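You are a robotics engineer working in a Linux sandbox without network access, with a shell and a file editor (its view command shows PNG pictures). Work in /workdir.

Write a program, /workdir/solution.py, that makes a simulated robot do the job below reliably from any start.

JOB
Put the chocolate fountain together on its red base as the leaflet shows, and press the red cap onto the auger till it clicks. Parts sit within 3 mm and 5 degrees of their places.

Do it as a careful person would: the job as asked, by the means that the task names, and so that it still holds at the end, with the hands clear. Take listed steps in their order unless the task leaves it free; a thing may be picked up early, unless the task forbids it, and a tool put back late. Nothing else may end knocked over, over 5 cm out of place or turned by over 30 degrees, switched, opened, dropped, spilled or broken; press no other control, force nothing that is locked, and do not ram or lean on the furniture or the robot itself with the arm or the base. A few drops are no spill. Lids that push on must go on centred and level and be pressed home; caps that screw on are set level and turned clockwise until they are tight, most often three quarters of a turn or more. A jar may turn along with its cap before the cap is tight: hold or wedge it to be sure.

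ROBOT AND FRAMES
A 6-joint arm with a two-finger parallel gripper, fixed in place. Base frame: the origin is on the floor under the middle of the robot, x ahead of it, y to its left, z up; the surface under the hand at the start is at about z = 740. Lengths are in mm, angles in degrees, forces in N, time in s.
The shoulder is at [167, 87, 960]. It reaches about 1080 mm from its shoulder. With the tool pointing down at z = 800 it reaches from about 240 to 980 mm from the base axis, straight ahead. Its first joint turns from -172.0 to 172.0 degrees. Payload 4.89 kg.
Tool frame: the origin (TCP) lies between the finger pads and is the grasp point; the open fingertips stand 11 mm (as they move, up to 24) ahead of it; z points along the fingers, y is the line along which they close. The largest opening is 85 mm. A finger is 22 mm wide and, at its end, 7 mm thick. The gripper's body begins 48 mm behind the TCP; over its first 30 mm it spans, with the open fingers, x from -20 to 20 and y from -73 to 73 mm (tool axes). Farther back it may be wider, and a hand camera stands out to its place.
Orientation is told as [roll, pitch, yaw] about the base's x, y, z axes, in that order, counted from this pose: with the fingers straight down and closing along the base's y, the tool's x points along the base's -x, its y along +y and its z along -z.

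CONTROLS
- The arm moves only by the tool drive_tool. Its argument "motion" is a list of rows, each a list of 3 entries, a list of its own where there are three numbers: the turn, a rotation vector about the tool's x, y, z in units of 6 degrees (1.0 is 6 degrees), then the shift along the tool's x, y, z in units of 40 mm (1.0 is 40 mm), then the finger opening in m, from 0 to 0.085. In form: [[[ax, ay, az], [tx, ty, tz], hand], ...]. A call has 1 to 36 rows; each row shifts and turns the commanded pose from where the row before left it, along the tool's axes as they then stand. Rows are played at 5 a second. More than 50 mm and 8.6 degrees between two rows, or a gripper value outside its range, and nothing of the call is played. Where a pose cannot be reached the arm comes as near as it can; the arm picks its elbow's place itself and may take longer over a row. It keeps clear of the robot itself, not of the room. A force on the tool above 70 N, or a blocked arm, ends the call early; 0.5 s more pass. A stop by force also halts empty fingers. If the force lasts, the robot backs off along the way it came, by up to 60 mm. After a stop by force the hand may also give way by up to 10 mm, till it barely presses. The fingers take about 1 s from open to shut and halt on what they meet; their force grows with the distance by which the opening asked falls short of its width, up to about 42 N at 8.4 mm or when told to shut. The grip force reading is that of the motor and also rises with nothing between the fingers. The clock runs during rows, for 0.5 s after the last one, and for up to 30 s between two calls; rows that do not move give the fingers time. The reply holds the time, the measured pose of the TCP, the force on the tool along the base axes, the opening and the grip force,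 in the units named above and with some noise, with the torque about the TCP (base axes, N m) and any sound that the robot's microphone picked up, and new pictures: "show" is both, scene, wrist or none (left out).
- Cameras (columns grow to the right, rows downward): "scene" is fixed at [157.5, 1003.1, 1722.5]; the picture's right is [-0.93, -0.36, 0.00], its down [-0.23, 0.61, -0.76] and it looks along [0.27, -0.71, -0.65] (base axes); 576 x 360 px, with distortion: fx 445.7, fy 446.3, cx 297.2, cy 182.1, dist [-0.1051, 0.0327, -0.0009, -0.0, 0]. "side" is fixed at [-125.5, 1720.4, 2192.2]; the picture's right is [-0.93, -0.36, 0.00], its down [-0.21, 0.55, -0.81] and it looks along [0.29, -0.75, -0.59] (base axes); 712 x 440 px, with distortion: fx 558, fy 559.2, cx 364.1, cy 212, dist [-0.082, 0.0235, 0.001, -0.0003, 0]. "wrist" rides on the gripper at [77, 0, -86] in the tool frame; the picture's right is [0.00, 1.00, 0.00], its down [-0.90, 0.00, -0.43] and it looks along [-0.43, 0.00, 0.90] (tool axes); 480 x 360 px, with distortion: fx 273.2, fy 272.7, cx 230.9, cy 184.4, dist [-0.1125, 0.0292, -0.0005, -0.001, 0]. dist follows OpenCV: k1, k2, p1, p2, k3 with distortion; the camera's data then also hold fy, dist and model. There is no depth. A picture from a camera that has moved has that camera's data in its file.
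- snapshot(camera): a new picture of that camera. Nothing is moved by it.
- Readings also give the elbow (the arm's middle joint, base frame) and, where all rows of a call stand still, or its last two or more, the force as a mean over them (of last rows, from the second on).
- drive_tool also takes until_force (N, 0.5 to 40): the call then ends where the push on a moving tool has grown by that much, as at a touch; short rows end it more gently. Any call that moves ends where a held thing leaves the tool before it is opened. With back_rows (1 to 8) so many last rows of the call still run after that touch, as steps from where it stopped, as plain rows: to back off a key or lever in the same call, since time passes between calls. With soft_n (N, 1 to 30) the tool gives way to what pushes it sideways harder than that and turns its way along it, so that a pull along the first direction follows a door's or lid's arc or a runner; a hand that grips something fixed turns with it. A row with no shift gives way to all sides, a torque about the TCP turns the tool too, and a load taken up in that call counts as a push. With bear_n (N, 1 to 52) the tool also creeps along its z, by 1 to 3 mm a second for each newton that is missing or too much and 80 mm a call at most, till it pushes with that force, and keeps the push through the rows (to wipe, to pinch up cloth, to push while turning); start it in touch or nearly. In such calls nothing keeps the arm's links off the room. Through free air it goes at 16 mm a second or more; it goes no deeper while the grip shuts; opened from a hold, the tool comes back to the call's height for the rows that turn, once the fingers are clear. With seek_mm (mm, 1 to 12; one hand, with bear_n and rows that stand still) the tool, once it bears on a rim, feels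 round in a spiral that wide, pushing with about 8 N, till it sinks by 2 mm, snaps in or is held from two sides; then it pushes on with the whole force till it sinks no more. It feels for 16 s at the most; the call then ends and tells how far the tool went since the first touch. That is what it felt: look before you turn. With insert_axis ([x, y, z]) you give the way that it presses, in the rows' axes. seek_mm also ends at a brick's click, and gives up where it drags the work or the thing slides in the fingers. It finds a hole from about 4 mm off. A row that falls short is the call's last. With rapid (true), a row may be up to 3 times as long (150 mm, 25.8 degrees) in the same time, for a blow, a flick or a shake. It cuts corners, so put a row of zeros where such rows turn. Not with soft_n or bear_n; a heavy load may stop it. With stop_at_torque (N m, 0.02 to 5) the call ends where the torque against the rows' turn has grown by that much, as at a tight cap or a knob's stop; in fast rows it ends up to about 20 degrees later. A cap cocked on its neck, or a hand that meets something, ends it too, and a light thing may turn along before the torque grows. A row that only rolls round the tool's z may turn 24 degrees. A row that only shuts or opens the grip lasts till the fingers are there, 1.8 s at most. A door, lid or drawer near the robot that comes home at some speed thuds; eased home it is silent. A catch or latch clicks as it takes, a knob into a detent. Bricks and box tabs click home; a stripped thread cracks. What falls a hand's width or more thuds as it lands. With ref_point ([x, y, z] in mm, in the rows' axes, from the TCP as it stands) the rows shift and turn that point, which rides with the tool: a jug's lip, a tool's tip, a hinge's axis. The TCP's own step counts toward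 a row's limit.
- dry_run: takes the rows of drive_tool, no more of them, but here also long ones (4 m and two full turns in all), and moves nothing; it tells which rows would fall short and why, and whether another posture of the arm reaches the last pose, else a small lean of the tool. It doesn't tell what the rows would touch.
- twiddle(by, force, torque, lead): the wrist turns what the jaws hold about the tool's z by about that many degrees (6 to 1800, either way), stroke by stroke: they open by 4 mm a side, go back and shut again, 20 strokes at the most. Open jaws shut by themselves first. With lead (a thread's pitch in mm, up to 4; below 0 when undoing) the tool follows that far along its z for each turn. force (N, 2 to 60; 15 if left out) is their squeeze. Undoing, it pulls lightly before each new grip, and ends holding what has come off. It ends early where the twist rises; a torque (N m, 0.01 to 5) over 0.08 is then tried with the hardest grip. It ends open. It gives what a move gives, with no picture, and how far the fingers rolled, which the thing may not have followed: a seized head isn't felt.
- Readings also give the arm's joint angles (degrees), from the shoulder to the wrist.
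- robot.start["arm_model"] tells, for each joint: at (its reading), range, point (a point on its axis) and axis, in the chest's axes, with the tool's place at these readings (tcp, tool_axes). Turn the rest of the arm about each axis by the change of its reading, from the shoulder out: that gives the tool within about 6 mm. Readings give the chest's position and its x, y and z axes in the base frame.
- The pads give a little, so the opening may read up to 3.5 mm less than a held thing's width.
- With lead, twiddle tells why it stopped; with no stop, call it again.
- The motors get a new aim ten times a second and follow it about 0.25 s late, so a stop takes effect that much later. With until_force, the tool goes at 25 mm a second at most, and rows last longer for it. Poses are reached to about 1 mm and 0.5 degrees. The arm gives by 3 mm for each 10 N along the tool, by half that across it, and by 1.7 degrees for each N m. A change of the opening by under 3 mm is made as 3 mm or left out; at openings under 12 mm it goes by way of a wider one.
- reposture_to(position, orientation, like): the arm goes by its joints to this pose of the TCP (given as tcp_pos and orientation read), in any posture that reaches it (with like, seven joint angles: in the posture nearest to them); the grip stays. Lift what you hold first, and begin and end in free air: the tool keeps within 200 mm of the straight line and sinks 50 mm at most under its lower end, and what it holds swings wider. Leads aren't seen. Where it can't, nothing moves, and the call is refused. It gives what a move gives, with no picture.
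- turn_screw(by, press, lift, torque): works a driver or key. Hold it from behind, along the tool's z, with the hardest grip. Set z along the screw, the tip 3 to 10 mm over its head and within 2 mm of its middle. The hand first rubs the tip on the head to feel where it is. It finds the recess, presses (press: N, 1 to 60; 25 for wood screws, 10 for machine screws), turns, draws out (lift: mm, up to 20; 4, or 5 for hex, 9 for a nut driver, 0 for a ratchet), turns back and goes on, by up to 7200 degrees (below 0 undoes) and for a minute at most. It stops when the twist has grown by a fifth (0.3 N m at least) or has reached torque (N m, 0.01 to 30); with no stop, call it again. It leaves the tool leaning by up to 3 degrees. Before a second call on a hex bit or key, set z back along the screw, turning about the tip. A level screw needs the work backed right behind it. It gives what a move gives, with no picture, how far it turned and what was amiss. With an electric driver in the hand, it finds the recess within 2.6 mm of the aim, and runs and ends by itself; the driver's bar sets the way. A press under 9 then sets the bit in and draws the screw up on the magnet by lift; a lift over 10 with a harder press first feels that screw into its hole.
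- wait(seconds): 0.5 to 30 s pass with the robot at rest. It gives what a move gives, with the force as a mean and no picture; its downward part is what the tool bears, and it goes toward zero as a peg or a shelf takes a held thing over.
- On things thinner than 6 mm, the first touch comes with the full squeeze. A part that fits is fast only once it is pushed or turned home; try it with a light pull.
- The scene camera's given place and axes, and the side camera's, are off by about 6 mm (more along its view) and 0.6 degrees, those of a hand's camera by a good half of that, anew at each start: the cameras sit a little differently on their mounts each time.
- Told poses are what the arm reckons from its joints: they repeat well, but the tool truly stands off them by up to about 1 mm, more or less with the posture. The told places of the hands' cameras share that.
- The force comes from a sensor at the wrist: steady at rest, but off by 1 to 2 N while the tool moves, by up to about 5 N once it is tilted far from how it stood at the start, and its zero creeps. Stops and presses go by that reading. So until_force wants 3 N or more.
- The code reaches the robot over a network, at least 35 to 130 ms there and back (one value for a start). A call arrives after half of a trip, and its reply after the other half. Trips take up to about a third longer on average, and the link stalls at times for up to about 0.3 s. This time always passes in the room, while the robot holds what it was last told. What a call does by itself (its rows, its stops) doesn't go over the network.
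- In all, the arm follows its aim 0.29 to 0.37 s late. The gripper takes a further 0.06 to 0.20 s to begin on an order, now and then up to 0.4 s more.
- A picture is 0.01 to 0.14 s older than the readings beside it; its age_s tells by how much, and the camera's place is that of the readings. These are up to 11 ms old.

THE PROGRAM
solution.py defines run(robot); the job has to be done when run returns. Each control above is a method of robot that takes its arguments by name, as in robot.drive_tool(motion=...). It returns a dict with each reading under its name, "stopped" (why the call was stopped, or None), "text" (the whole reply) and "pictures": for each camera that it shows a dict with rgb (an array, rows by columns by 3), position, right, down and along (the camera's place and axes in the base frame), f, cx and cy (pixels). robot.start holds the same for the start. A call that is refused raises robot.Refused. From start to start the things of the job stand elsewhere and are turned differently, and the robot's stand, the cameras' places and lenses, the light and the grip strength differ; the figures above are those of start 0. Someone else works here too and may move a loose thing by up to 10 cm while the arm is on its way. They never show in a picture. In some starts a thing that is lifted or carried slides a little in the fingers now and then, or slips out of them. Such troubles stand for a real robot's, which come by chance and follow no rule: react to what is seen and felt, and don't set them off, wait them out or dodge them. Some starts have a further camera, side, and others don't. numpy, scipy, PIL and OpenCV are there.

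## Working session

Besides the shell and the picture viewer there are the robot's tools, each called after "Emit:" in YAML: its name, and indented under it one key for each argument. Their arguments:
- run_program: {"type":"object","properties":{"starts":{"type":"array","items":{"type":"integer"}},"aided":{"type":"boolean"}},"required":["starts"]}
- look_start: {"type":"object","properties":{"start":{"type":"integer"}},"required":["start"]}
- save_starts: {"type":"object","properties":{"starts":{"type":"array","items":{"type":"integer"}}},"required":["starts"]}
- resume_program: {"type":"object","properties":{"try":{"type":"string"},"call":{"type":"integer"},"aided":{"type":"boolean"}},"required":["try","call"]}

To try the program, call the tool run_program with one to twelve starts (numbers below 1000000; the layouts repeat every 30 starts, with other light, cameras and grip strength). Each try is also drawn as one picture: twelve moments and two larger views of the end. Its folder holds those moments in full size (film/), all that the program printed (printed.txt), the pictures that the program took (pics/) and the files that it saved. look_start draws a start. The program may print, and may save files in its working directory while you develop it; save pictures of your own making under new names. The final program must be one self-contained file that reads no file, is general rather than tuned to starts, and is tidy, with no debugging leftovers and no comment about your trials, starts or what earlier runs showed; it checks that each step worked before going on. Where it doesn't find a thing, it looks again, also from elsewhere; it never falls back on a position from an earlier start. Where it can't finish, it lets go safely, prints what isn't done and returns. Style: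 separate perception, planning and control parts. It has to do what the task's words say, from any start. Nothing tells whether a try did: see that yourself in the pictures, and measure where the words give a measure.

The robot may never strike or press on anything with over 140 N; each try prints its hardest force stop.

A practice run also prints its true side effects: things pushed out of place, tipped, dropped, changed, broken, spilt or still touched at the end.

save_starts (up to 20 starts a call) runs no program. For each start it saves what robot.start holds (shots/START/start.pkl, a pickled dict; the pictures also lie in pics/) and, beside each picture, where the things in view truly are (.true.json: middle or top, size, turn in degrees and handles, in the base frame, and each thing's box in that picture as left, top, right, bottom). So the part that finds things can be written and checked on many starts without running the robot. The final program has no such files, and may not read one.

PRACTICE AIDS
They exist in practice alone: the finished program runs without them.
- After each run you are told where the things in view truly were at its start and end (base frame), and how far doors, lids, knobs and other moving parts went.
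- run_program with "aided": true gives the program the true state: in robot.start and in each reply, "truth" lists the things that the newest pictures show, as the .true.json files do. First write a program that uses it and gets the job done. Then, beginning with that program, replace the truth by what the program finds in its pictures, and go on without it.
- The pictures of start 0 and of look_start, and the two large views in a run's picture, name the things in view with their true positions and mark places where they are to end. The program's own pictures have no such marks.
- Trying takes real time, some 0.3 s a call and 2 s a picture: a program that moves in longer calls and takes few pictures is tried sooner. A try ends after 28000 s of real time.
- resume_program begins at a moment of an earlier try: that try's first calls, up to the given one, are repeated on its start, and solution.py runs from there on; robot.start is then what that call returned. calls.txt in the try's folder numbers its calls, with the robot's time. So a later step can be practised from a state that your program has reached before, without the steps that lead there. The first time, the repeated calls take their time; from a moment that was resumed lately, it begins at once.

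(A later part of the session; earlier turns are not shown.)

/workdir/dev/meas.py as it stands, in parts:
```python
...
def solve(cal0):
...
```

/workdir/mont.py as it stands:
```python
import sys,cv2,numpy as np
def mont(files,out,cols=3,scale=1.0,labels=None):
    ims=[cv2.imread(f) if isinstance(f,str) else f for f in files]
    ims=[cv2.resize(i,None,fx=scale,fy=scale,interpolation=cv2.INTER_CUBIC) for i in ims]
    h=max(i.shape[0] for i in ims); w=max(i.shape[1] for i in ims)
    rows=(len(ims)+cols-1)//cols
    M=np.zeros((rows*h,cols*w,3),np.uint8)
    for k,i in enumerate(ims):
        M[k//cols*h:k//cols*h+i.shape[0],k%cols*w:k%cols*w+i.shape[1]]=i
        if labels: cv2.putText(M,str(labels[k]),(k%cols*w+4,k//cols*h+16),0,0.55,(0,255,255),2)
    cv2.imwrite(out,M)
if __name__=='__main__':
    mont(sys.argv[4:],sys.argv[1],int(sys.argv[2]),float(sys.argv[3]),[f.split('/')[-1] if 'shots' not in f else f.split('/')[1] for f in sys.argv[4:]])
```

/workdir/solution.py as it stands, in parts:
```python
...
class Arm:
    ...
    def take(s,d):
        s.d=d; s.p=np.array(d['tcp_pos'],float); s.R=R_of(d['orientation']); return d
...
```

View /workdir/v/a.png

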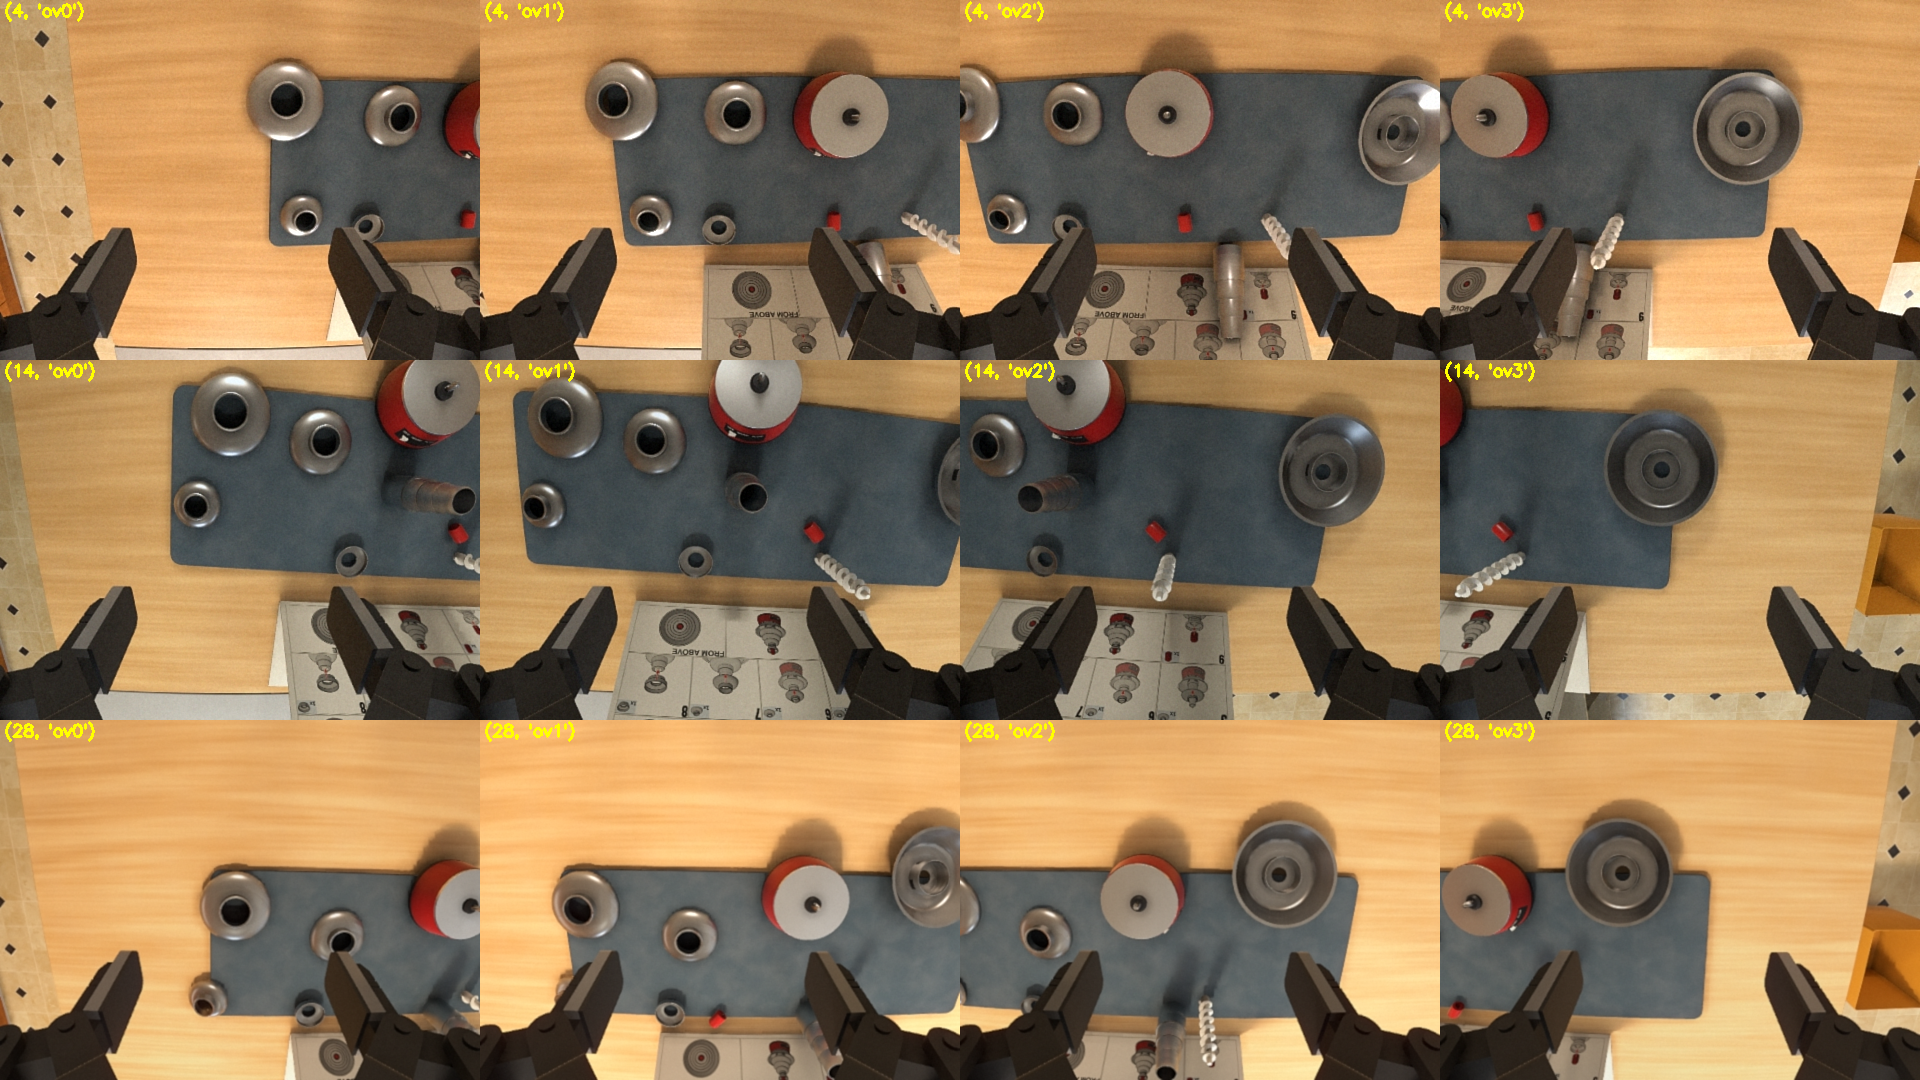

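```bash
cd /workdir; mkdir -p src
cat > src/00_geometry.py <<'E'
"""Assemble the chocolate fountain on its red base and press the cap onto the auger.

The file has five parts: geometry and models, perception, planning, control and the job.
Lengths are in mm, angles in degrees, forces in N.  A pose is a 4 x 4 matrix; a part's pose
has its origin in the middle of the part's underside and its z along the part's axis.
"""
from dataclasses import dataclass, replace
from functools import cached_property
from itertools import product

import cv2
import numpy as np
from scipy.spatial.transform import Rotation

# ======================================================================================
# Geometry
# ======================================================================================

X, Y, Z = np.eye(3)


def unit(v):
    return v / np.maximum(np.linalg.norm(v, axis=-1, keepdims=True), 1e-12)


def frame(axes=np.eye(3), origin=(0, 0, 0)):
    pose = np.eye(4)
    pose[:3, :3], pose[:3, 3] = axes, origin
    return pose


def shift(offset):
    return frame(origin=offset)


def turn(rotation_vector, about=(0, 0, 0)):
    """The rotation by a rotation vector (degrees) about a point."""
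    axes = Rotation.from_rotvec(rotation_vector, degrees=True).as_matrix()
    return frame(axes, about - axes @ about)


def inverse(pose):
    return frame(pose[:3, :3].T, -pose[:3, :3].T @ pose[:3, 3])


def mapped(pose, points):
    return points @ pose[:3, :3].T + pose[:3, 3]


def origin_of(pose):
    return pose[:3, 3]


def axis_of(pose):
    return pose[:3, 2]


def rotation_of(pose):
    return Rotation.from_matrix(pose[:3, :3]).as_rotvec(degrees=True)


def angle_between(a, b):
    return np.degrees(np.arctan2(np.linalg.norm(np.cross(a, b)), a @ b))


def heading(azimuth):
    return np.array([np.cos(np.radians(azimuth)), np.sin(np.radians(azimuth)), 0.0])


def azimuth_of(v):
    return np.degrees(np.arctan2(v[1], v[0]))


def leaning(azimuth, tilt):
    """The rotation that tips the z axis by tilt towards azimuth."""
    return turn(tilt * heading(azimuth + 90))


def aligned(pose, axis, origin):
    """The pose, turned the least so that its z lies along axis, and put at origin."""
    swing = unit(np.cross(axis_of(pose), axis)) * angle_between(axis_of(pose), axis)
    return frame((turn(swing) @ pose)[:3, :3], origin)


def lattice(reach, step):
    """Offsets on a regular grid that spans -reach to reach along each axis."""
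    counts = np.round(np.asarray(reach) / step).astype(int)
    return np.stack(np.meshgrid(*(np.arange(-n, n + 1) * step for n in counts)), -1).reshape(-1, 3)

E
cat > src/10_models.py <<'E'

# ======================================================================================
# Models of the parts, the furniture and the hand
# ======================================================================================

TABLE_Z = 740.0
BOARD_THICKNESS = 9.0
BOARD_Z = TABLE_Z + BOARD_THICKNESS

# How a corner of a profile shows in a picture.
SMOOTH, CREASE, HOLE, UNSEEN = range(4)


class Solid:
    """A solid of revolution; its profile (radius, height, mark) runs anticlockwise."""

    def __init__(self, profile, tone="colour"):
        self.r, self.z, self.mark = np.array(profile, float).T
        self.tone = tone
        dr, dz = np.roll(self.r, -1) - self.r, np.roll(self.z, -1) - self.z
        self.length = np.hypot(dr, dz)
        self.tr, self.tz = dr / self.length, dz / self.length
        self.convex = np.roll(self.tr, 1) * self.tz - np.roll(self.tz, 1) * self.tr > 0
        self.radius, self.height = self.r.max(), self.z.max()
        self.middle = Z * self.height / 2

    def rings(self, spacing):
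        """Corner index and angle of evenly spaced points on the corners' circles."""
        counts = np.where(self.r > 0, np.maximum(2 * np.pi * self.r / spacing, 10), 0).astype(int)
        corner = np.repeat(np.arange(len(counts)), counts)
        return corner, np.concatenate([np.arange(n) * 2 * np.pi / max(n, 1) for n in counts])

    def contour(self, eye, spacing):
        """Points where edges would show from eye, their tangents, and the way to their bright side."""
        distance, bearing = np.hypot(eye[0], eye[1]) + 1e-9, np.arctan2(eye[1], eye[0])
        corner, angle = self.rings(spacing)
        r, z, mark = self.r[corner], self.z[corner], self.mark[corner]
        before, after = (self.tz[side] * (distance * np.cos(angle - bearing) - r) - self.tr[side] * (eye[2] - z) > 0
                         for side in (corner - 1, corner))
        outline = (before != after) & self.convex[corner]
        keep = (mark != UNSEEN) & (outline | (mark != SMOOTH) & (before | after))
        out = np.stack([np.cos(angle), np.sin(angle), 0 * angle], -1)[keep]
        pieces = [(out * r[keep, None] + Z * z[keep, None], np.cross(Z, out), out * (mark[keep, None] == HOLE))]
        for side in np.flatnonzero(self.tz > 0.1):
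            cosine = (self.r[side] + self.tr[side] / self.tz[side] * (eye[2] - self.z[side])) / distance
            if abs(cosine) < 1:
                count = max(int(self.length[side] / spacing), 1)
                run = (np.arange(count)[:, None] + 0.5) * self.length[side] / count
                for sign in (-1, 1):
                    out = heading(np.degrees(bearing + sign * np.arccos(cosine)))
                    tangent = out * self.tr[side] + Z * self.tz[side]
                    points = out * self.r[side] + Z * self.z[side] + run * tangent
                    pieces.append((points, tangent + 0 * points, 0 * points))
        return tuple(np.concatenate(column) for column in zip(*pieces))

    def hides(self, points, eye):
        """Which of the points lie behind the solid's surface as seen from eye."""
        ray = unit(eye - points)
        x, y, z, dx, dy, dz = np.hstack([points, ray]).T[:, :, None]
        level, slope = self.tz * self.r + self.tr * (z - self.z), self.tr * dz
        a = self.tz ** 2 * (dx * dx + dy * dy) - slope ** 2 + 1e-12
        b = self.tz ** 2 * (x * dx + y * dy) - level * slope
        c = self.tz ** 2 * (x * x + y * y) - level ** 2
        root = np.sqrt(np.maximum(b * b - a * c, 0))
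        t = np.stack([(root - b) / a, (-root - b) / a])
        dr, dh = np.hypot(x + t * dx, y + t * dy) - self.r, z + t * dz - self.z
        run, off = dr * self.tr + dh * self.tz, dr * self.tz - dh * self.tr
        return ((t > 0.7) & (run > 0) & (run < self.length) & (np.abs(off) < 0.02)).any(axis=(0, 2))

    def distance(self, points):
        """How far the points are from the surface."""
        dr, dz = np.hypot(points[:, :1], points[:, 1:2]) - self.r, points[:, 2:] - self.z
        run = np.clip(dr * self.tr + dz * self.tz, 0, self.length)
        return np.hypot(dr - run * self.tr, dz - run * self.tz).min(axis=1)

    @cached_property
    def skin(self):
        """Points some 5 mm apart all over the surface."""
        circles = []
        for r, z, tr, tz, length in zip(self.r, self.z, self.tr, self.tz, self.length):
            for run in np.arange(0, length, 5.0):
                angle = np.linspace(0, 2 * np.pi, int(1.3 * (r + run * tr)) + 1, endpoint=False)
                circles.append(np.stack([(r + run * tr) * np.cos(angle), (r + run * tr) * np.sin(angle),
                                         0 * angle + z + run * tz], -1))
        return np.concatenate(circles)


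class Screw(Solid):
    """A solid of revolution with a right-handed flight wound round it."""

    def __init__(self, profile, radius, pitch, start, end):
        super().__init__(profile)
        self.radius, self.pitch, self.start, self.end = radius, pitch, start, end

    def flight(self, spacing):
        turns = (self.end - self.start) / self.pitch
        angle = np.arange(0, 2 * np.pi * turns, spacing / self.radius)
        out = np.stack([np.cos(angle), np.sin(angle), 0 * angle], -1)
        rise = self.pitch / (2 * np.pi)
        return out * self.radius + Z * (self.start + rise * angle[:, None]), unit(np.cross(Z, out) * self.radius + Z * rise)

    def contour(self, eye, spacing):
        points, tangents = self.flight(spacing)
        return tuple(np.concatenate(pair) for pair in zip(super().contour(eye, spacing), (points, tangents, 0 * points)))

    def hides(self, points, eye):
        ray = unit(eye - points)
        a = (ray[:, :2] ** 2).sum(1) + 1e-9
        b = (points * ray)[:, :2].sum(1)
        root = np.sqrt(np.maximum(b * b - a * ((points[:, :2] ** 2).sum(1) - self.radius ** 2), 0))
        enter, leave = np.maximum((-b - root) / a, 1.0), (root - b) / a
        chord = points[:, None] + np.linspace(enter, leave, 12).T[:, :, None] * ray[:, None]
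        wound = np.unwrap(np.arctan2(chord[..., 1], chord[..., 0])) / (2 * np.pi)
        lap = np.floor((chord[..., 2] - self.start) / self.pitch - wound)
        among = (chord[:, 1:, 2] > self.start) & (chord[:, 1:, 2] < self.end)
        return super().hides(points, eye) | (leave > enter) & ((np.diff(lap) != 0) & among).any(1)

    def distance(self, points):
        beside = np.hypot(points[:, 0], points[:, 1]) - self.radius
        beyond = np.maximum(self.start - points[:, 2], points[:, 2] - self.end)
        return np.minimum(super().distance(points), np.hypot(np.maximum(beside, 0), np.maximum(beyond, 0)))

    @cached_property
    def skin(self):
        return np.concatenate([super().skin, self.flight(4.0)[0]])


class Panel:
    """A flat rectangle, given by its middle and two half sides, that is greyer than the wood."""

    tone = "wood"

    def __init__(self, middle, half_a, half_b):
        self.middle, self.halves = np.array(middle, float), np.array([half_a, half_b], float)
        self.radius = np.linalg.norm(self.halves.sum(0))

    def contour(self, eye, spacing):
        pieces = []
        for (across, along), sign in product((self.halves, self.halves[::-1]), (-1, 1)):
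            run = np.linspace(-0.93, 0.93, int(2 * np.linalg.norm(along) / spacing) + 2)[:, None]
            points = self.middle + sign * across + run * along
            pieces.append((points, unit(along) + 0 * points, sign * unit(across) + 0 * points))
        return tuple(np.concatenate(column) for column in zip(*pieces))

    def hides(self, points, eye):
        normal = np.cross(*self.halves)
        share = (self.middle - points) @ normal / ((eye - points) @ normal)
        hit = points + share[:, None] * (eye - points) - self.middle
        return (share > 0.01) & (share < 1) & (np.abs(hit @ np.linalg.pinv(self.halves)) < 1).all(1)

    @cached_property
    def skin(self):
        runs = (np.linspace(-1, 1, int(np.linalg.norm(half) / 4)) for half in self.halves)
        return self.middle + np.stack(np.meshgrid(*runs), -1).reshape(-1, 2) @ self.halves


def tier_shape(bore, radius):
    collar, span = bore + 2.7, radius - bore - 2.7
    return Solid([(bore, 15, CREASE), (radius - 3, 0, UNSEEN), (radius, 0, CREASE),
                  (radius - 0.05 * span, 4, SMOOTH), (radius - 0.22 * span, 8.5, SMOOTH),
                  (radius - 0.55 * span, 13, SMOOTH), (collar, 16, CREASE), (collar, 30, CREASE), (bore, 30, HOLE)])


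BASE_SHAPE = Solid([(0, 0, UNSEEN), (63, 0, UNSEEN), (65, 5, SMOOTH), (63, 30, SMOOTH), (57, 58, SMOOTH),
                    (56.2, 58.2, CREASE), (56, 62, CREASE), (11.7, 62, HOLE), (11.7, 67, SMOOTH),
                    (8.7, 70, SMOOTH), (4, 70, SMOOTH), (4, 85, SMOOTH), (2, 88, SMOOTH), (0, 88, UNSEEN)])
BASIN_SHAPE = Solid([(12.4, 0, UNSEEN), (60, 0, SMOOTH), (80, 35, SMOOTH), (81, 36, CREASE), (75.8, 36, CREASE),
                     (58, 4, UNSEEN), (29.2, 4, SMOOTH), (29.2, 26, CREASE), (27.4, 26, HOLE), (26, 20, UNSEEN),
                     (26, 4, UNSEEN), (12.4, 4, CREASE)])
AUGER_SHAPE = Screw([(0, 0, UNSEEN), (8, 0, SMOOTH), (8, 21, SMOOTH), (5, 26, SMOOTH), (5, 132, SMOOTH),
                     (9, 137, SMOOTH), (9, 141, CREASE), (4, 141, CREASE), (4, 150.5, SMOOTH), (3, 152, CREASE),
                     (0, 152, UNSEEN)], radius=12, pitch=20, start=10, end=130)
TOWER_SHAPE = Solid([(23, 0, UNSEEN), (25.3, 0, SMOOTH), (25.3, 58, CREASE), (22.3, 58, UNSEEN),
                     (22.3, 86, CREASE), (19.3, 86, UNSEEN), (19.3, 114, CREASE), (16.2, 114, UNSEEN),
                     (16.2, 142, CREASE), (14.4, 142, HOLE), (14.4, 50, UNSEEN)])
CROWN_SHAPE = Solid([(17, 0, UNSEEN), (20, 0, SMOOTH), (20, 8, UNSEEN), (27, 12, SMOOTH), (27, 22, CREASE),
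                     (25.8, 22, CREASE), (25.8, 14, UNSEEN), (13.2, 10.5, CREASE), (13.2, 8, UNSEEN), (17, 8, UNSEEN)])
CAP_SHAPE = Solid([(5.5, 0, CREASE), (11, 0, CREASE), (11, 25, SMOOTH), (9, 28, CREASE), (0, 28, UNSEEN),
                   (0, 14, UNSEEN), (4.3, 14, UNSEEN), (4.3, 1.5, UNSEEN)])
BOARD = Panel((0, 0, BOARD_THICKNESS), (140, 0, 0), (0, 380, 0))
LEAFLET = Panel((92, 0, 132), (92, 0, 131), (0, 210, 0))


@dataclass(frozen=True, eq=False)
class Part:
    """A part of the fountain; heights are along its axis."""

    name: str
    shape: Solid
    seat: float      # height of its place over the underside of the base
    width: float     # its diameter where it is gripped
    grip: float      # height on it to which the fingers reach down
    entry: float     # how far over its place it comes clear of the parts below


BASE = Part("base", BASE_SHAPE, 0, 8, 72, 0)
BASIN = Part("basin", BASIN_SHAPE, 62, 58.4, 9, 26)
AUGER = Part("auger", AUGER_SHAPE, 70, 24, 114, 19)
TOWER = Part("tower", TOWER_SHAPE, 66, 32.4, 118, 156)
LARGE_TIER = Part("large tier", tier_shape(22.9, 60), 108, 51.4, 20, 114)
MIDDLE_TIER = Part("middle tier", tier_shape(19.9, 49), 136, 45.4, 19, 86)
SMALL_TIER = Part("small tier", tier_shape(16.9, 38), 163.5, 39.4, 19, 59)
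CROWN = Part("crown", CROWN_SHAPE, 200, 54, 10, 22)
CAP = Part("cap", CAP_SHAPE, 211, 22, 13, 11)
ORDER = (BASE, BASIN, AUGER, TOWER, LARGE_TIER, MIDDLE_TIER, SMALL_TIER, CROWN, CAP)

FULL_OPENING = 85.0
FINGER_HALF_WIDTH = 11.0
TOOL_DOWN = turn(180 * Y)


def fingertip(opening):
    """How far the fingertips stand ahead of the TCP; the fingers swing on parallel links."""
    return np.sqrt(57.5 ** 2 - (opening / 2 - 5.5) ** 2) - 33


def finger_boxes(opening):
    """Boxes (low corner, high corner) in the tool frame that enclose both fingers."""
    inner, tip = opening / 2, fingertip(opening)
    boxes = np.array([[(-11, inner, tip - 38), (11, inner + 7.5, tip)],
                      [(-9, inner + 5, tip - 40), (9, inner + 14, tip - 14)],
                      [(-19, inner + 1, tip - 60), (19, inner + 22, tip - 36)],
                      [(-20, inner / 2 + 6, -80), (20, inner + 32, tip - 52)]])
    return np.concatenate([boxes, np.sort(boxes * (1, -1, 1), axis=1)])


HAND_BOXES = np.array([[(-20, -38, -80), (20, 38, -48)],       # palm
                       [(-40, -40, -200), (40, 40, -78)],      # body and flange
                       [(-58, -22, -135), (-30, 22, -85)],     # connector
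                       [(30, -12, -135), (80, 12, -95)],       # camera bracket
                       [(58, -20, -122), (104, 20, -76)]])     # camera

E
cat > src/20_perception.py <<'E'

# ======================================================================================
# Perception: models are laid over the edges in the hand camera's pictures
# ======================================================================================


@dataclass(frozen=True, eq=False)
class Body:
    """A shape at a pose, with the share of its contour that the pictures bear out."""

    shape: object
    pose: np.ndarray
    support: float = 0.0

    def moved(self, motion):
        return replace(self, pose=motion @ self.pose)

    def point(self, height):
        """The point of its axis at that height."""
        return mapped(self.pose, Z * height)

    @property
    def middle(self):
        return mapped(self.pose, self.shape.middle)

    @property
    def axis(self):
        return axis_of(self.pose)

    @property
    def skin(self):
        return mapped(self.pose, self.shape.skin)

    def hides(self, points, eye):
        back = inverse(self.pose)
        return self.shape.hides(mapped(back, points), mapped(back, eye))


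class Mount:
    """Where the hand camera sits in the tool frame; calibration corrects it."""

    def __init__(self, pose):
        self.pose = pose


class Layer:
    """One rendering of a picture, and maps of the edges in it."""

    def __init__(self, image):
        self.image = cv2.GaussianBlur(image, (0, 0), 0.6)
        self.maps = {}

    @cached_property
    def edges(self):
        """Thin edges as unit vectors: their doubled angle, and the way to their bright side."""
        smooth = cv2.GaussianBlur(self.image, (0, 0), 0.6)
        gx, gy = (cv2.Sobel(smooth, cv2.CV_32F, *order, scale=1 / 8) for order in ((1, 0), (0, 1)))
        doubled = ((gx + 1j * gy) ** 2).mean(2)
        strength, across = np.sqrt(np.abs(doubled)), np.exp(0.5j * np.angle(doubled)).astype(np.complex64)
        rows, columns = np.indices(strength.shape, np.float32)
        ahead, behind = (cv2.remap(strength, columns + s * across.real, rows + s * across.imag, cv2.INTER_LINEAR)
                         for s in (1, -1))
        weight = (strength >= ahead) * (strength >= behind) * strength ** 2 / (strength ** 2 + 3.0 ** 2)
        bright = across * np.sign(gx.mean(2) * across.real + gy.mean(2) * across.imag)
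        return np.dstack([(across ** 2).real, (across ** 2).imag, bright.real, bright.imag]) * weight[..., None]

    def spread(self, blur):
        """The edge map, widened so that near misses count too."""
        if blur not in self.maps:
            pairs = (cv2.GaussianBlur(self.edges, (0, 0), blur) * 2.5 * blur).reshape(*self.image.shape[:2], 2, 2)
            pairs /= np.maximum(np.linalg.norm(pairs, axis=-1, keepdims=True), 1)
            self.maps[blur] = pairs.reshape(-1, 4)
        return self.maps[blur]

    def nearest_edge(self, pixels, normals, signed, reach):
        """For each pixel: how far along its normal the likeliest edge lies, and how clear that is."""
        offsets = np.arange(-reach - 1, reach + 1.01, 0.5)
        sideways = normals[:, None, ::-1] * (1, -1)
        line = pixels[:, None] + offsets[:, None] * normals[:, None]
        left, middle, right = (cv2.remap(self.image, (line + s * sideways).astype(np.float32), None, cv2.INTER_CUBIC)
                               for s in (-1.2, 0, 1.2))
        profile = (left + middle + right) / 3
        across, along = profile[:, 2:] - profile[:, :-2], (right - left)[:, 1:-1] / 2.4
        slope = np.sqrt((across ** 2).mean(2))
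        slope[signed[:, None] & (across.mean(2) < 0)] = 0
        a, b, c = slope[:, :-2], slope[:, 1:-1], slope[:, 2:]
        parallel = (along[:, 1:-1] ** 2).mean(2) < 0.25 * b ** 2
        clarity = (b > a) * (b >= c) * parallel * b ** 2 / (b ** 2 + 4.0 ** 2)
        place = offsets[2:-2] + 0.25 * np.clip((a - c) / np.minimum(a - 2 * b + c, -1e-6), -1, 1)
        best = np.arange(len(pixels)), np.argmax(clarity * np.exp(-(place / reach) ** 2), axis=1)
        return place[best], clarity[best]


class View:
    """A picture of the hand camera, and how the hand stood for it."""

    def __init__(self, picture, tool, opening, mount):
        self.rgb = np.asarray(picture["rgb"], np.float32)
        self.focal = np.array([picture["f"], picture.get("fy", picture["f"])])
        self.centre = np.array([picture["cx"], picture["cy"]])
        self.distortion = [float(k) for k in picture.get("dist", np.zeros(5))]
        self.tool, self.opening, self.mount = tool, opening, mount
        self.layers = {}

    @property
    def camera(self):
        return self.tool @ self.mount.pose

    def layer(self, tone):
        if tone not in self.layers:
            red, green, blue = cv2.split(self.rgb)
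            channels = {"colour": self.rgb,
                        "wood": np.dstack([150 * (red - blue) / (red + blue + 20)] * 3),
                        "red": np.dstack([150 * np.maximum((red - green) / (red + green + 20) - 0.25, 0)] * 3)}
            self.layers[tone] = Layer(channels[tone])
        return self.layers[tone]

    def lens(self, local):
        """Pixels of points that are given in the camera's frame."""
        depth = np.maximum(local[..., 2], 1.0)
        x, y = np.clip(local[..., 0] / depth, -1.5, 1.5), np.clip(local[..., 1] / depth, -1.5, 1.5)
        k1, k2, p1, p2, k3 = self.distortion
        rr = x * x + y * y
        gain = 1 + rr * (k1 + rr * (k2 + rr * k3))
        bent = np.stack([x * gain + 2 * p1 * x * y + p2 * (rr + 2 * x * x),
                         y * gain + 2 * p2 * x * y + p1 * (rr + 2 * y * y)], -1)
        return bent * self.focal.astype(bent.dtype) + self.centre.astype(bent.dtype)

    def project(self, points):
        return self.lens(mapped(inverse(self.camera), points))

    def in_frame(self, pixels):
        rows, columns = self.rgb.shape[:2]
        return (pixels[..., 0] > 3) & (pixels[..., 0] < columns - 4) & (pixels[..., 1] > 3) & (pixels[..., 1] < rows - 4)

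    def behind_fingers(self, points):
        eye = origin_of(self.mount.pose)
        rays = (mapped(inverse(self.tool), points) - eye)[:, None, None] + 1e-9
        shares = (finger_boxes(self.opening) + [[-0.7], [0.7]] - eye) / rays
        return (shares.min(2).max(2) < np.minimum(shares.max(2).min(2), 1)).any(1)

    @cached_property
    def unobstructed(self):
        """The pixels that the fingers leave free, as a flat mask."""
        mask = np.ones(self.rgb.shape[:2], np.uint8)
        for box in finger_boxes(self.opening):
            corners = self.lens(mapped(inverse(self.mount.pose), np.array(list(product(*box.T)))))
            cv2.fillConvexPoly(mask, cv2.convexHull(np.round(corners).astype(np.int32)), 0)
        return cv2.erode(mask, np.ones((5, 5), np.uint8)).ravel().astype(bool)

    def trace(self, body, spacing, others=(), cropped=True):
        """The body's visible contour, every few pixels: points, pixels, normals, and which normals are signed."""
        eye = origin_of(self.camera)
        pitch = spacing * np.linalg.norm(body.middle - eye) / self.focal[0]
        points, tangents, bright = body.shape.contour(mapped(inverse(body.pose), eye), pitch)
        points, tangents, bright = mapped(body.pose, points), tangents @ body.pose[:3, :3].T, bright @ body.pose[:3, :3].T
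        pixels = self.project(points)
        keep = self.in_frame(pixels) & ~self.behind_fingers(points) if cropped else np.ones(len(points), bool)
        for blocker in (body, *others):
            keep[keep] = ~blocker.hides(points[keep], eye)
        points, pixels, tangents, bright = points[keep], pixels[keep], tangents[keep], bright[keep]
        normals = unit(self.project(points + 0.1 * tangents) - pixels)[:, ::-1] * (1, -1)
        side = np.sign(((self.project(points + 0.1 * bright) - pixels) * normals).sum(1))
        signed = bright.any(axis=1)
        return points, pixels, normals * np.where(signed, side, 1)[:, None], signed


def match(body, views, offsets, blur, tone=None, spacing=5.0, others=(), held=False):
    """How well the body's contour lies on edges when it is shifted by each of the offsets."""
    total, count = np.zeros(len(offsets)), np.zeros(len(offsets))
    for view in views:
        pixel = view.project(body.middle + offsets)
        if np.abs((pixel - view.centre) / view.centre).max(1).min() > 1.6:
            continue
        points, _, normals, signed = view.trace(body, spacing, others, cropped=held)
        nx, ny = normals.T
        pattern = np.stack([(nx * nx - ny * ny) * ~signed, 2 * nx * ny * ~signed, nx * signed, ny * signed], -1)
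        to_camera = inverse(view.camera)
        pixels = view.lens(mapped(to_camera, points).astype(np.float32)
                           + (offsets @ to_camera[:3, :3].T).astype(np.float32)[:, None])
        seen = view.in_frame(pixels)
        whole = (pixels + 0.5).astype(np.int32)
        index = (whole[..., 1] * view.rgb.shape[1] + whole[..., 0]) * seen
        if not held:
            seen &= view.unobstructed[index]
        edges = view.layer(tone or body.shape.tone).spread(blur).take(index, axis=0)
        total += (np.einsum("npk,pk->np", edges, pattern.astype(np.float32)) * seen).sum(1)
        count += seen.sum(1)
    return total / (count + 100 / spacing)


def best_matches(guesses, views, offsets, blur, keep=1, **options):
    """The guesses that match best, each shifted by its best offset."""
    scored = []
    for guess in guesses:
        scores = match(guess, views, offsets, blur, **options)
        scored.append(replace(guess.moved(shift(offsets[scores.argmax()])), support=scores.max()))
    return sorted(scored, key=lambda body: -body.support)[:keep]


def edge_equations(body, view, others, reach, pivot):
    """How far the contour is off its edges, how sure each edge is, and how the contour moves
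    with the body (shift, then turn about pivot) and with the camera on its mount."""
    points, pixels, normals, signed = view.trace(body, 2.5, others)
    if not len(points):
        return np.zeros(0), np.zeros(0), np.zeros((0, 12))
    misses, clarity = view.layer(body.shape.tone).nearest_edge(pixels, normals, signed, reach)
    to_camera = inverse(view.camera)
    local = mapped(to_camera, points)
    local_rate = np.stack([((view.lens(local + 0.01 * step) - pixels) * normals).sum(1) * 100 for step in (X, Y, Z)], -1)
    rate = local_rate @ to_camera[:3, :3]
    return misses, clarity, np.hstack([rate, np.radians(np.cross(points - pivot, rate)),
                                       -local_rate, -np.radians(np.cross(local, local_rate))])


def fit(bodies, views, others=(), reaches=(3, 3, 2, 2, 1.5, 1.5, 1.5), give=(5.0, 10.0), calibrate=False):
    """Move the bodies as one until their contours lie on the edges in the views.

    give tells how far (mm, degrees) the bodies may well be off, as two numbers or as six.
    With calibrate the camera's mount is corrected too.
    """
    size = 12 if calibrate else 6
    stiffness = np.r_[np.repeat(give, 6 // len(give)), [3.0] * 3, [0.5] * 3][:size] ** -2.0
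    gone, support = np.zeros(size), 0.0
    for reach in reaches:
        pivot = np.mean([body.middle for body in bodies], axis=0)
        misses, clarity, rates = map(np.concatenate, zip(*(
            edge_equations(body, view, [*others, *(b for b in bodies if b is not body)], reach, pivot)
            for body in bodies for view in views)))
        rates, step = rates[:, :size], np.zeros(size)
        for _ in range(3):
            weights = clarity / (1 + ((misses - rates @ step) / (0.3 * reach)) ** 2) ** 2
            step = np.linalg.solve(rates.T @ (weights[:, None] * rates) + np.diag(stiffness),
                                   rates.T @ (weights * misses) - stiffness * gone)
        gone += step
        support = (clarity * np.exp(-((misses - rates @ step) / 0.7) ** 2)).sum() / (len(misses) + 20)
        bodies = [body.moved(shift(step[:3]) @ turn(step[3:6], pivot)) for body in bodies]
        if calibrate:
            views[0].mount.pose = views[0].mount.pose @ shift(step[6:9]) @ turn(step[9:])
    return [replace(body, support=support) for body in bodies]

E
cat > dev/kit.py <<'E'
import sys,glob,pickle,os,time,json
sys.path.insert(0,'/workdir')
exec(''.join(open(f).read() for f in sorted(glob.glob('/workdir/src/*.py'))))
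from mont import mont
np.set_printoptions(precision=2,suppress=True,linewidth=200)
MOUNT0=frame(Rotation.from_matrix(np.array([[0,1,0],[-0.9024,0,-0.4309],[-0.4309,0,0.9024]]).T).as_matrix(),(77,0,-86.6))
KEY=dict(base=BASE,basin=BASIN,au=AUGER,tw=TOWER,lt=LARGE_TIER,mt=MIDDLE_TIER,st=SMALL_TIER,cr=CROWN,cap=CAP)
TN=dict(base='fountain base',basin='fountain basin',au='auger',tw='fountain tower',lt='large tier',mt='middle tier',st='small tier',cr='fountain crown',cap='auger cap')
def load(f,mount,mode='tool'):
    d=pickle.load(open(f,'rb')); w=d['pic']
    cam=frame(Rotation.from_matrix(np.array([w['right'],w['down'],w['along']]).T).as_matrix(),w['position'])
    tool=frame(d['R'],d['p'])
    if mode=='cam': tool=cam@inverse(MOUNT0)
    if mode=='mix': tool=frame((cam@inverse(MOUNT0))[:3,:3],d['p'])
    return View(w,tool,d['w'],mount)
def truth(s):
    T={}
    for f in glob.glob(f'/workdir/shots/{s%30}/pics/*.true.json'):
        for t in json.load(open(f))['things']: T[t['name']]=t
    if os.path.exists(f'/workdir/runs/008_start{s%30}/truth.pkl'): T.update(pickle.load(open(f'/workdir/runs/008_start{s%30}/truth.pkl','rb')))
    return T
def draw(view,bodies,S=3,crop=None,others=(),fingers=False,gam=0.8):
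    im=cv2.resize((255*(view.rgb[:,:,::-1]/255)**gam).astype('u1'),None,fx=S,fy=S,interpolation=cv2.INTER_CUBIC)
    for b in bodies:
        P,u,n,sg=view.trace(b,3.0,[*others,*(o for o in bodies if o is not b)])
        if not len(u): continue
        m,c=view.layer(b.shape.tone).nearest_edge(u,n,sg,1.5)
        for p,mm,cc in zip(u,m,c):
            cv2.circle(im,tuple(np.round(((p+0.5)*S-0.5)).astype(int)),1 if S>2 else 0,(0,255,0) if abs(mm)<0.7 and cc>0.4 else (255,0,255),-1)
    if fingers:
        for box in finger_boxes(view.opening):
            c=view.lens(mapped(inverse(view.mount.pose),np.array(list(product(*box.T)))))
            cv2.polylines(im,[cv2.convexHull(np.round((c+.5)*S-.5).astype(np.int32))],True,(255,255,0))
    if crop:
        c=np.clip(view.project(bodies[0].middle),crop,np.array([480,360])-crop).astype(int); im=im[(c[1]-crop)*S:(c[1]+crop)*S,(c[0]-crop)*S:(c[0]+crop)*S]
    return im.copy()
E
cat > dev/t_cal.py <<'E'
exec(open('/workdir/dev/kit.py').read())
out={}
for s in (7,2,3,4,10,14,23,28):
    t=truth(s)['fountain base']
    for mode in ('tool','mix','cam'):
        m=Mount(MOUNT0.copy()); V=[load(f,m,mode) for f in sorted(glob.glob(f'runs/008_start{s}/cal*.pkl'))]
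        t0=time.time()
        G=[Body(BASE_SHAPE,shift(t['centre'])@leaning(180,k)@shift(-44*Z)) for k in (0,4,8)]
        b=best_matches(G,V,lattice((4,4,4),2),3.0)
        b=fit(b,V,reaches=(8,8,6,4,4,3,2,2,1.5,1.5),calibrate=True)[0]
        d=inverse(MOUNT0)@m.pose
        per=np.array([fit([b],[v],reaches=(2,1.5,1.5),give=(5,.01))[0].point(62)-b.point(62) for v in V])
        print(s,mode,'sup %.2f'%b.support,origin_of(m.pose),rotation_of(d),'err',b.middle-t['centre'],'tilt %.2f/%d'%(angle_between(b.axis,Z),t['tilt']),'scatter',per.std(0),'%.1fs'%(time.time()-t0))
        out[s,mode]=(m.pose,b.pose)
    if s==3: ims=[draw(v,[b],3,100) for v in V[:2]]+[draw(load(f'runs/008_start{s}/fing{w}.pkl',m),[],2,fingers=True)[400:,200:800] for w in (85,30)]
pickle.dump(out,open('dev/cals.pkl','wb'))
mont(ims,'v/a.png',2)
E
python3 dev/t_cal.py
```

```text
7 tool sup 0.71 [ 79.59  -0.76 -88.92] [0.32 0.15 0.46] err [ 0.44  0.15 -0.33] tilt 0.13/0 scatter [0.13 0.14 0.2 ] 0.8s
7 mix sup 0.71 [ 79.52  -1.03 -88.86] [0.3  0.24 0.22] err [ 0.4   0.07 -0.38] tilt 0.18/0 scatter [0.16 0.11 0.2 ] 0.7s
7 cam sup 0.71 [ 79.29  -1.4  -89.18] [ 0.38  0.34 -0.05] err [-0.16 -0.48 -0.12] tilt 0.29/0 scatter [0.2  0.13 0.24] 0.7s
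2 tool sup 0.72 [ 73.53   0.58 -79.68] [-0.19  0.07  0.36] err [-0.2   0.61 -0.87] tilt 0.09/0 scatter [0.11 0.09 0.13] 0.7s
2 mix sup 0.73 [ 73.46   0.61 -79.8 ] [-0.19  0.08  0.27] err [ 0.19  0.15 -0.74] tilt 0.34/0 scatter [0.11 0.06 0.08] 0.7s
2 cam sup 0.72 [ 73.45   0.39 -80.8 ] [-0.15  0.13  0.15] err [1.28 0.21 0.41] tilt 0.41/0 scatter [0.13 0.11 0.25] 0.7s
3 tool sup 0.68 [ 77.55  -1.54 -86.63] [ 0.01  0.21 -0.13] err [0.11 0.02 0.17] tilt 7.25/7 scatter [0.09 0.15 0.23] 0.8s
3 mix sup 0.68 [ 77.54  -1.48 -86.76] [-0.02  0.2  -0.13] err [-0.05 -0.18  0.38] tilt 7.17/7 scatter [0.06 0.12 0.25] 0.7s
3 cam sup 0.67 [ 77.78  -2.01 -87.39] [-0.04  0.33 -0.39] err [-0.12  0.77  1.07] tilt 7.20/7 scatter [0.17 0.16 0.24] 0.8s
4 tool sup 0.72 [ 74.45  -0.42 -83.62] [-0.39  0.09  0.33] err [ 0.32  0.22 -0.1 ] tilt 0.07/0 scatter [0.14 0.13 0.13] 0.8s
4 mix sup 0.72 [ 74.33  -0.41 -83.49] [-0.38  0.1   0.28] err [ 0.51  0.33 -0.25] tilt 0.05/0 scatter [0.1  0.09 0.11] 0.8s
4 cam sup 0.72 [ 74.64  -0.36 -83.77] [-0.42  0.06  0.41] err [ 1.13 -0.31  0.44] tilt 0.02/0 scatter [0.12 0.06 0.14] 0.8s
10 tool sup 0.64 [ 78.08   1.25 -84.65] [ 0.01  0.09 -0.14] err [ 0.6  -0.05  0.2 ] tilt 0.25/0 scatter [0.19 0.17 0.3 ] 0.8s
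10 mix sup 0.65 [ 78.01   1.29 -84.14] [-0.01  0.08 -0.09] err [ 0.53 -0.04 -0.27] tilt 0.24/0 scatter [0.15 0.12 0.31] 0.8s
10 cam sup 0.65 [ 78.28   1.38 -84.32] [-0.03  0.09 -0.12] err [ 0.77 -0.8   0.02] tilt 0.31/0 scatter [0.19 0.1  0.36] 0.8s
14 tool sup 0.68 [ 74.24  -0.03 -84.8 ] [-0.04 -0.05 -0.06] err [ 0.06  0.35 -0.58] tilt 7.33/7 scatter [0.13 0.15 0.42] 0.8s
14 mix sup 0.68 [ 74.14   0.04 -85.08] [-0.04 -0.09  0.07] err [ 0.07  0.17 -0.3 ] tilt 7.36/7 scatter [0.12 0.11 0.39] 0.8s
14 cam sup 0.69 [ 74.38   0.18 -85.58] [-0.07 -0.14  0.35] err [-0.28 -0.9   0.51] tilt 7.31/7 scatter [0.07 0.11 0.41] 0.8s
23 tool sup 0.67 [ 75.27   4.3  -74.41] [-0.15  0.16  0.11] err [-0.03  0.57 -0.19] tilt 0.11/0 scatter [0.17 0.08 0.39] 0.9s
23 mix sup 0.67 [ 75.41   4.06 -74.38] [-0.18  0.25 -0.08] err [ 0.02  0.68 -0.17] tilt 0.11/0 scatter [0.17 0.08 0.38] 0.8s
23 cam sup 0.67 [ 75.16   4.15 -75.03] [-0.12  0.25 -0.18] err [0.91 0.6  0.48] tilt 0.19/0 scatter [0.25 0.15 0.29] 0.9s
28 tool sup 0.70 [ 79.34  -0.88 -88.51] [-0.   -0.18 -0.34] err [-0.43  0.07 -0.71] tilt 0.09/0 scatter [0.22 0.15 0.32] 0.8s
28 mix sup 0.70 [ 79.67  -0.92 -88.17] [-0.1  -0.17 -0.36] err [-0.43  0.06 -0.85] tilt 0.04/0 scatter [0.2  0.14 0.31] 0.8s
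28 cam sup 0.70 [ 79.71  -1.16 -89.02] [-0.06 -0.16 -0.31] err [-1.34  0.02 -0.06] tilt 0.07/0 scatter [0.16 0.11 0.28] 0.9s
```

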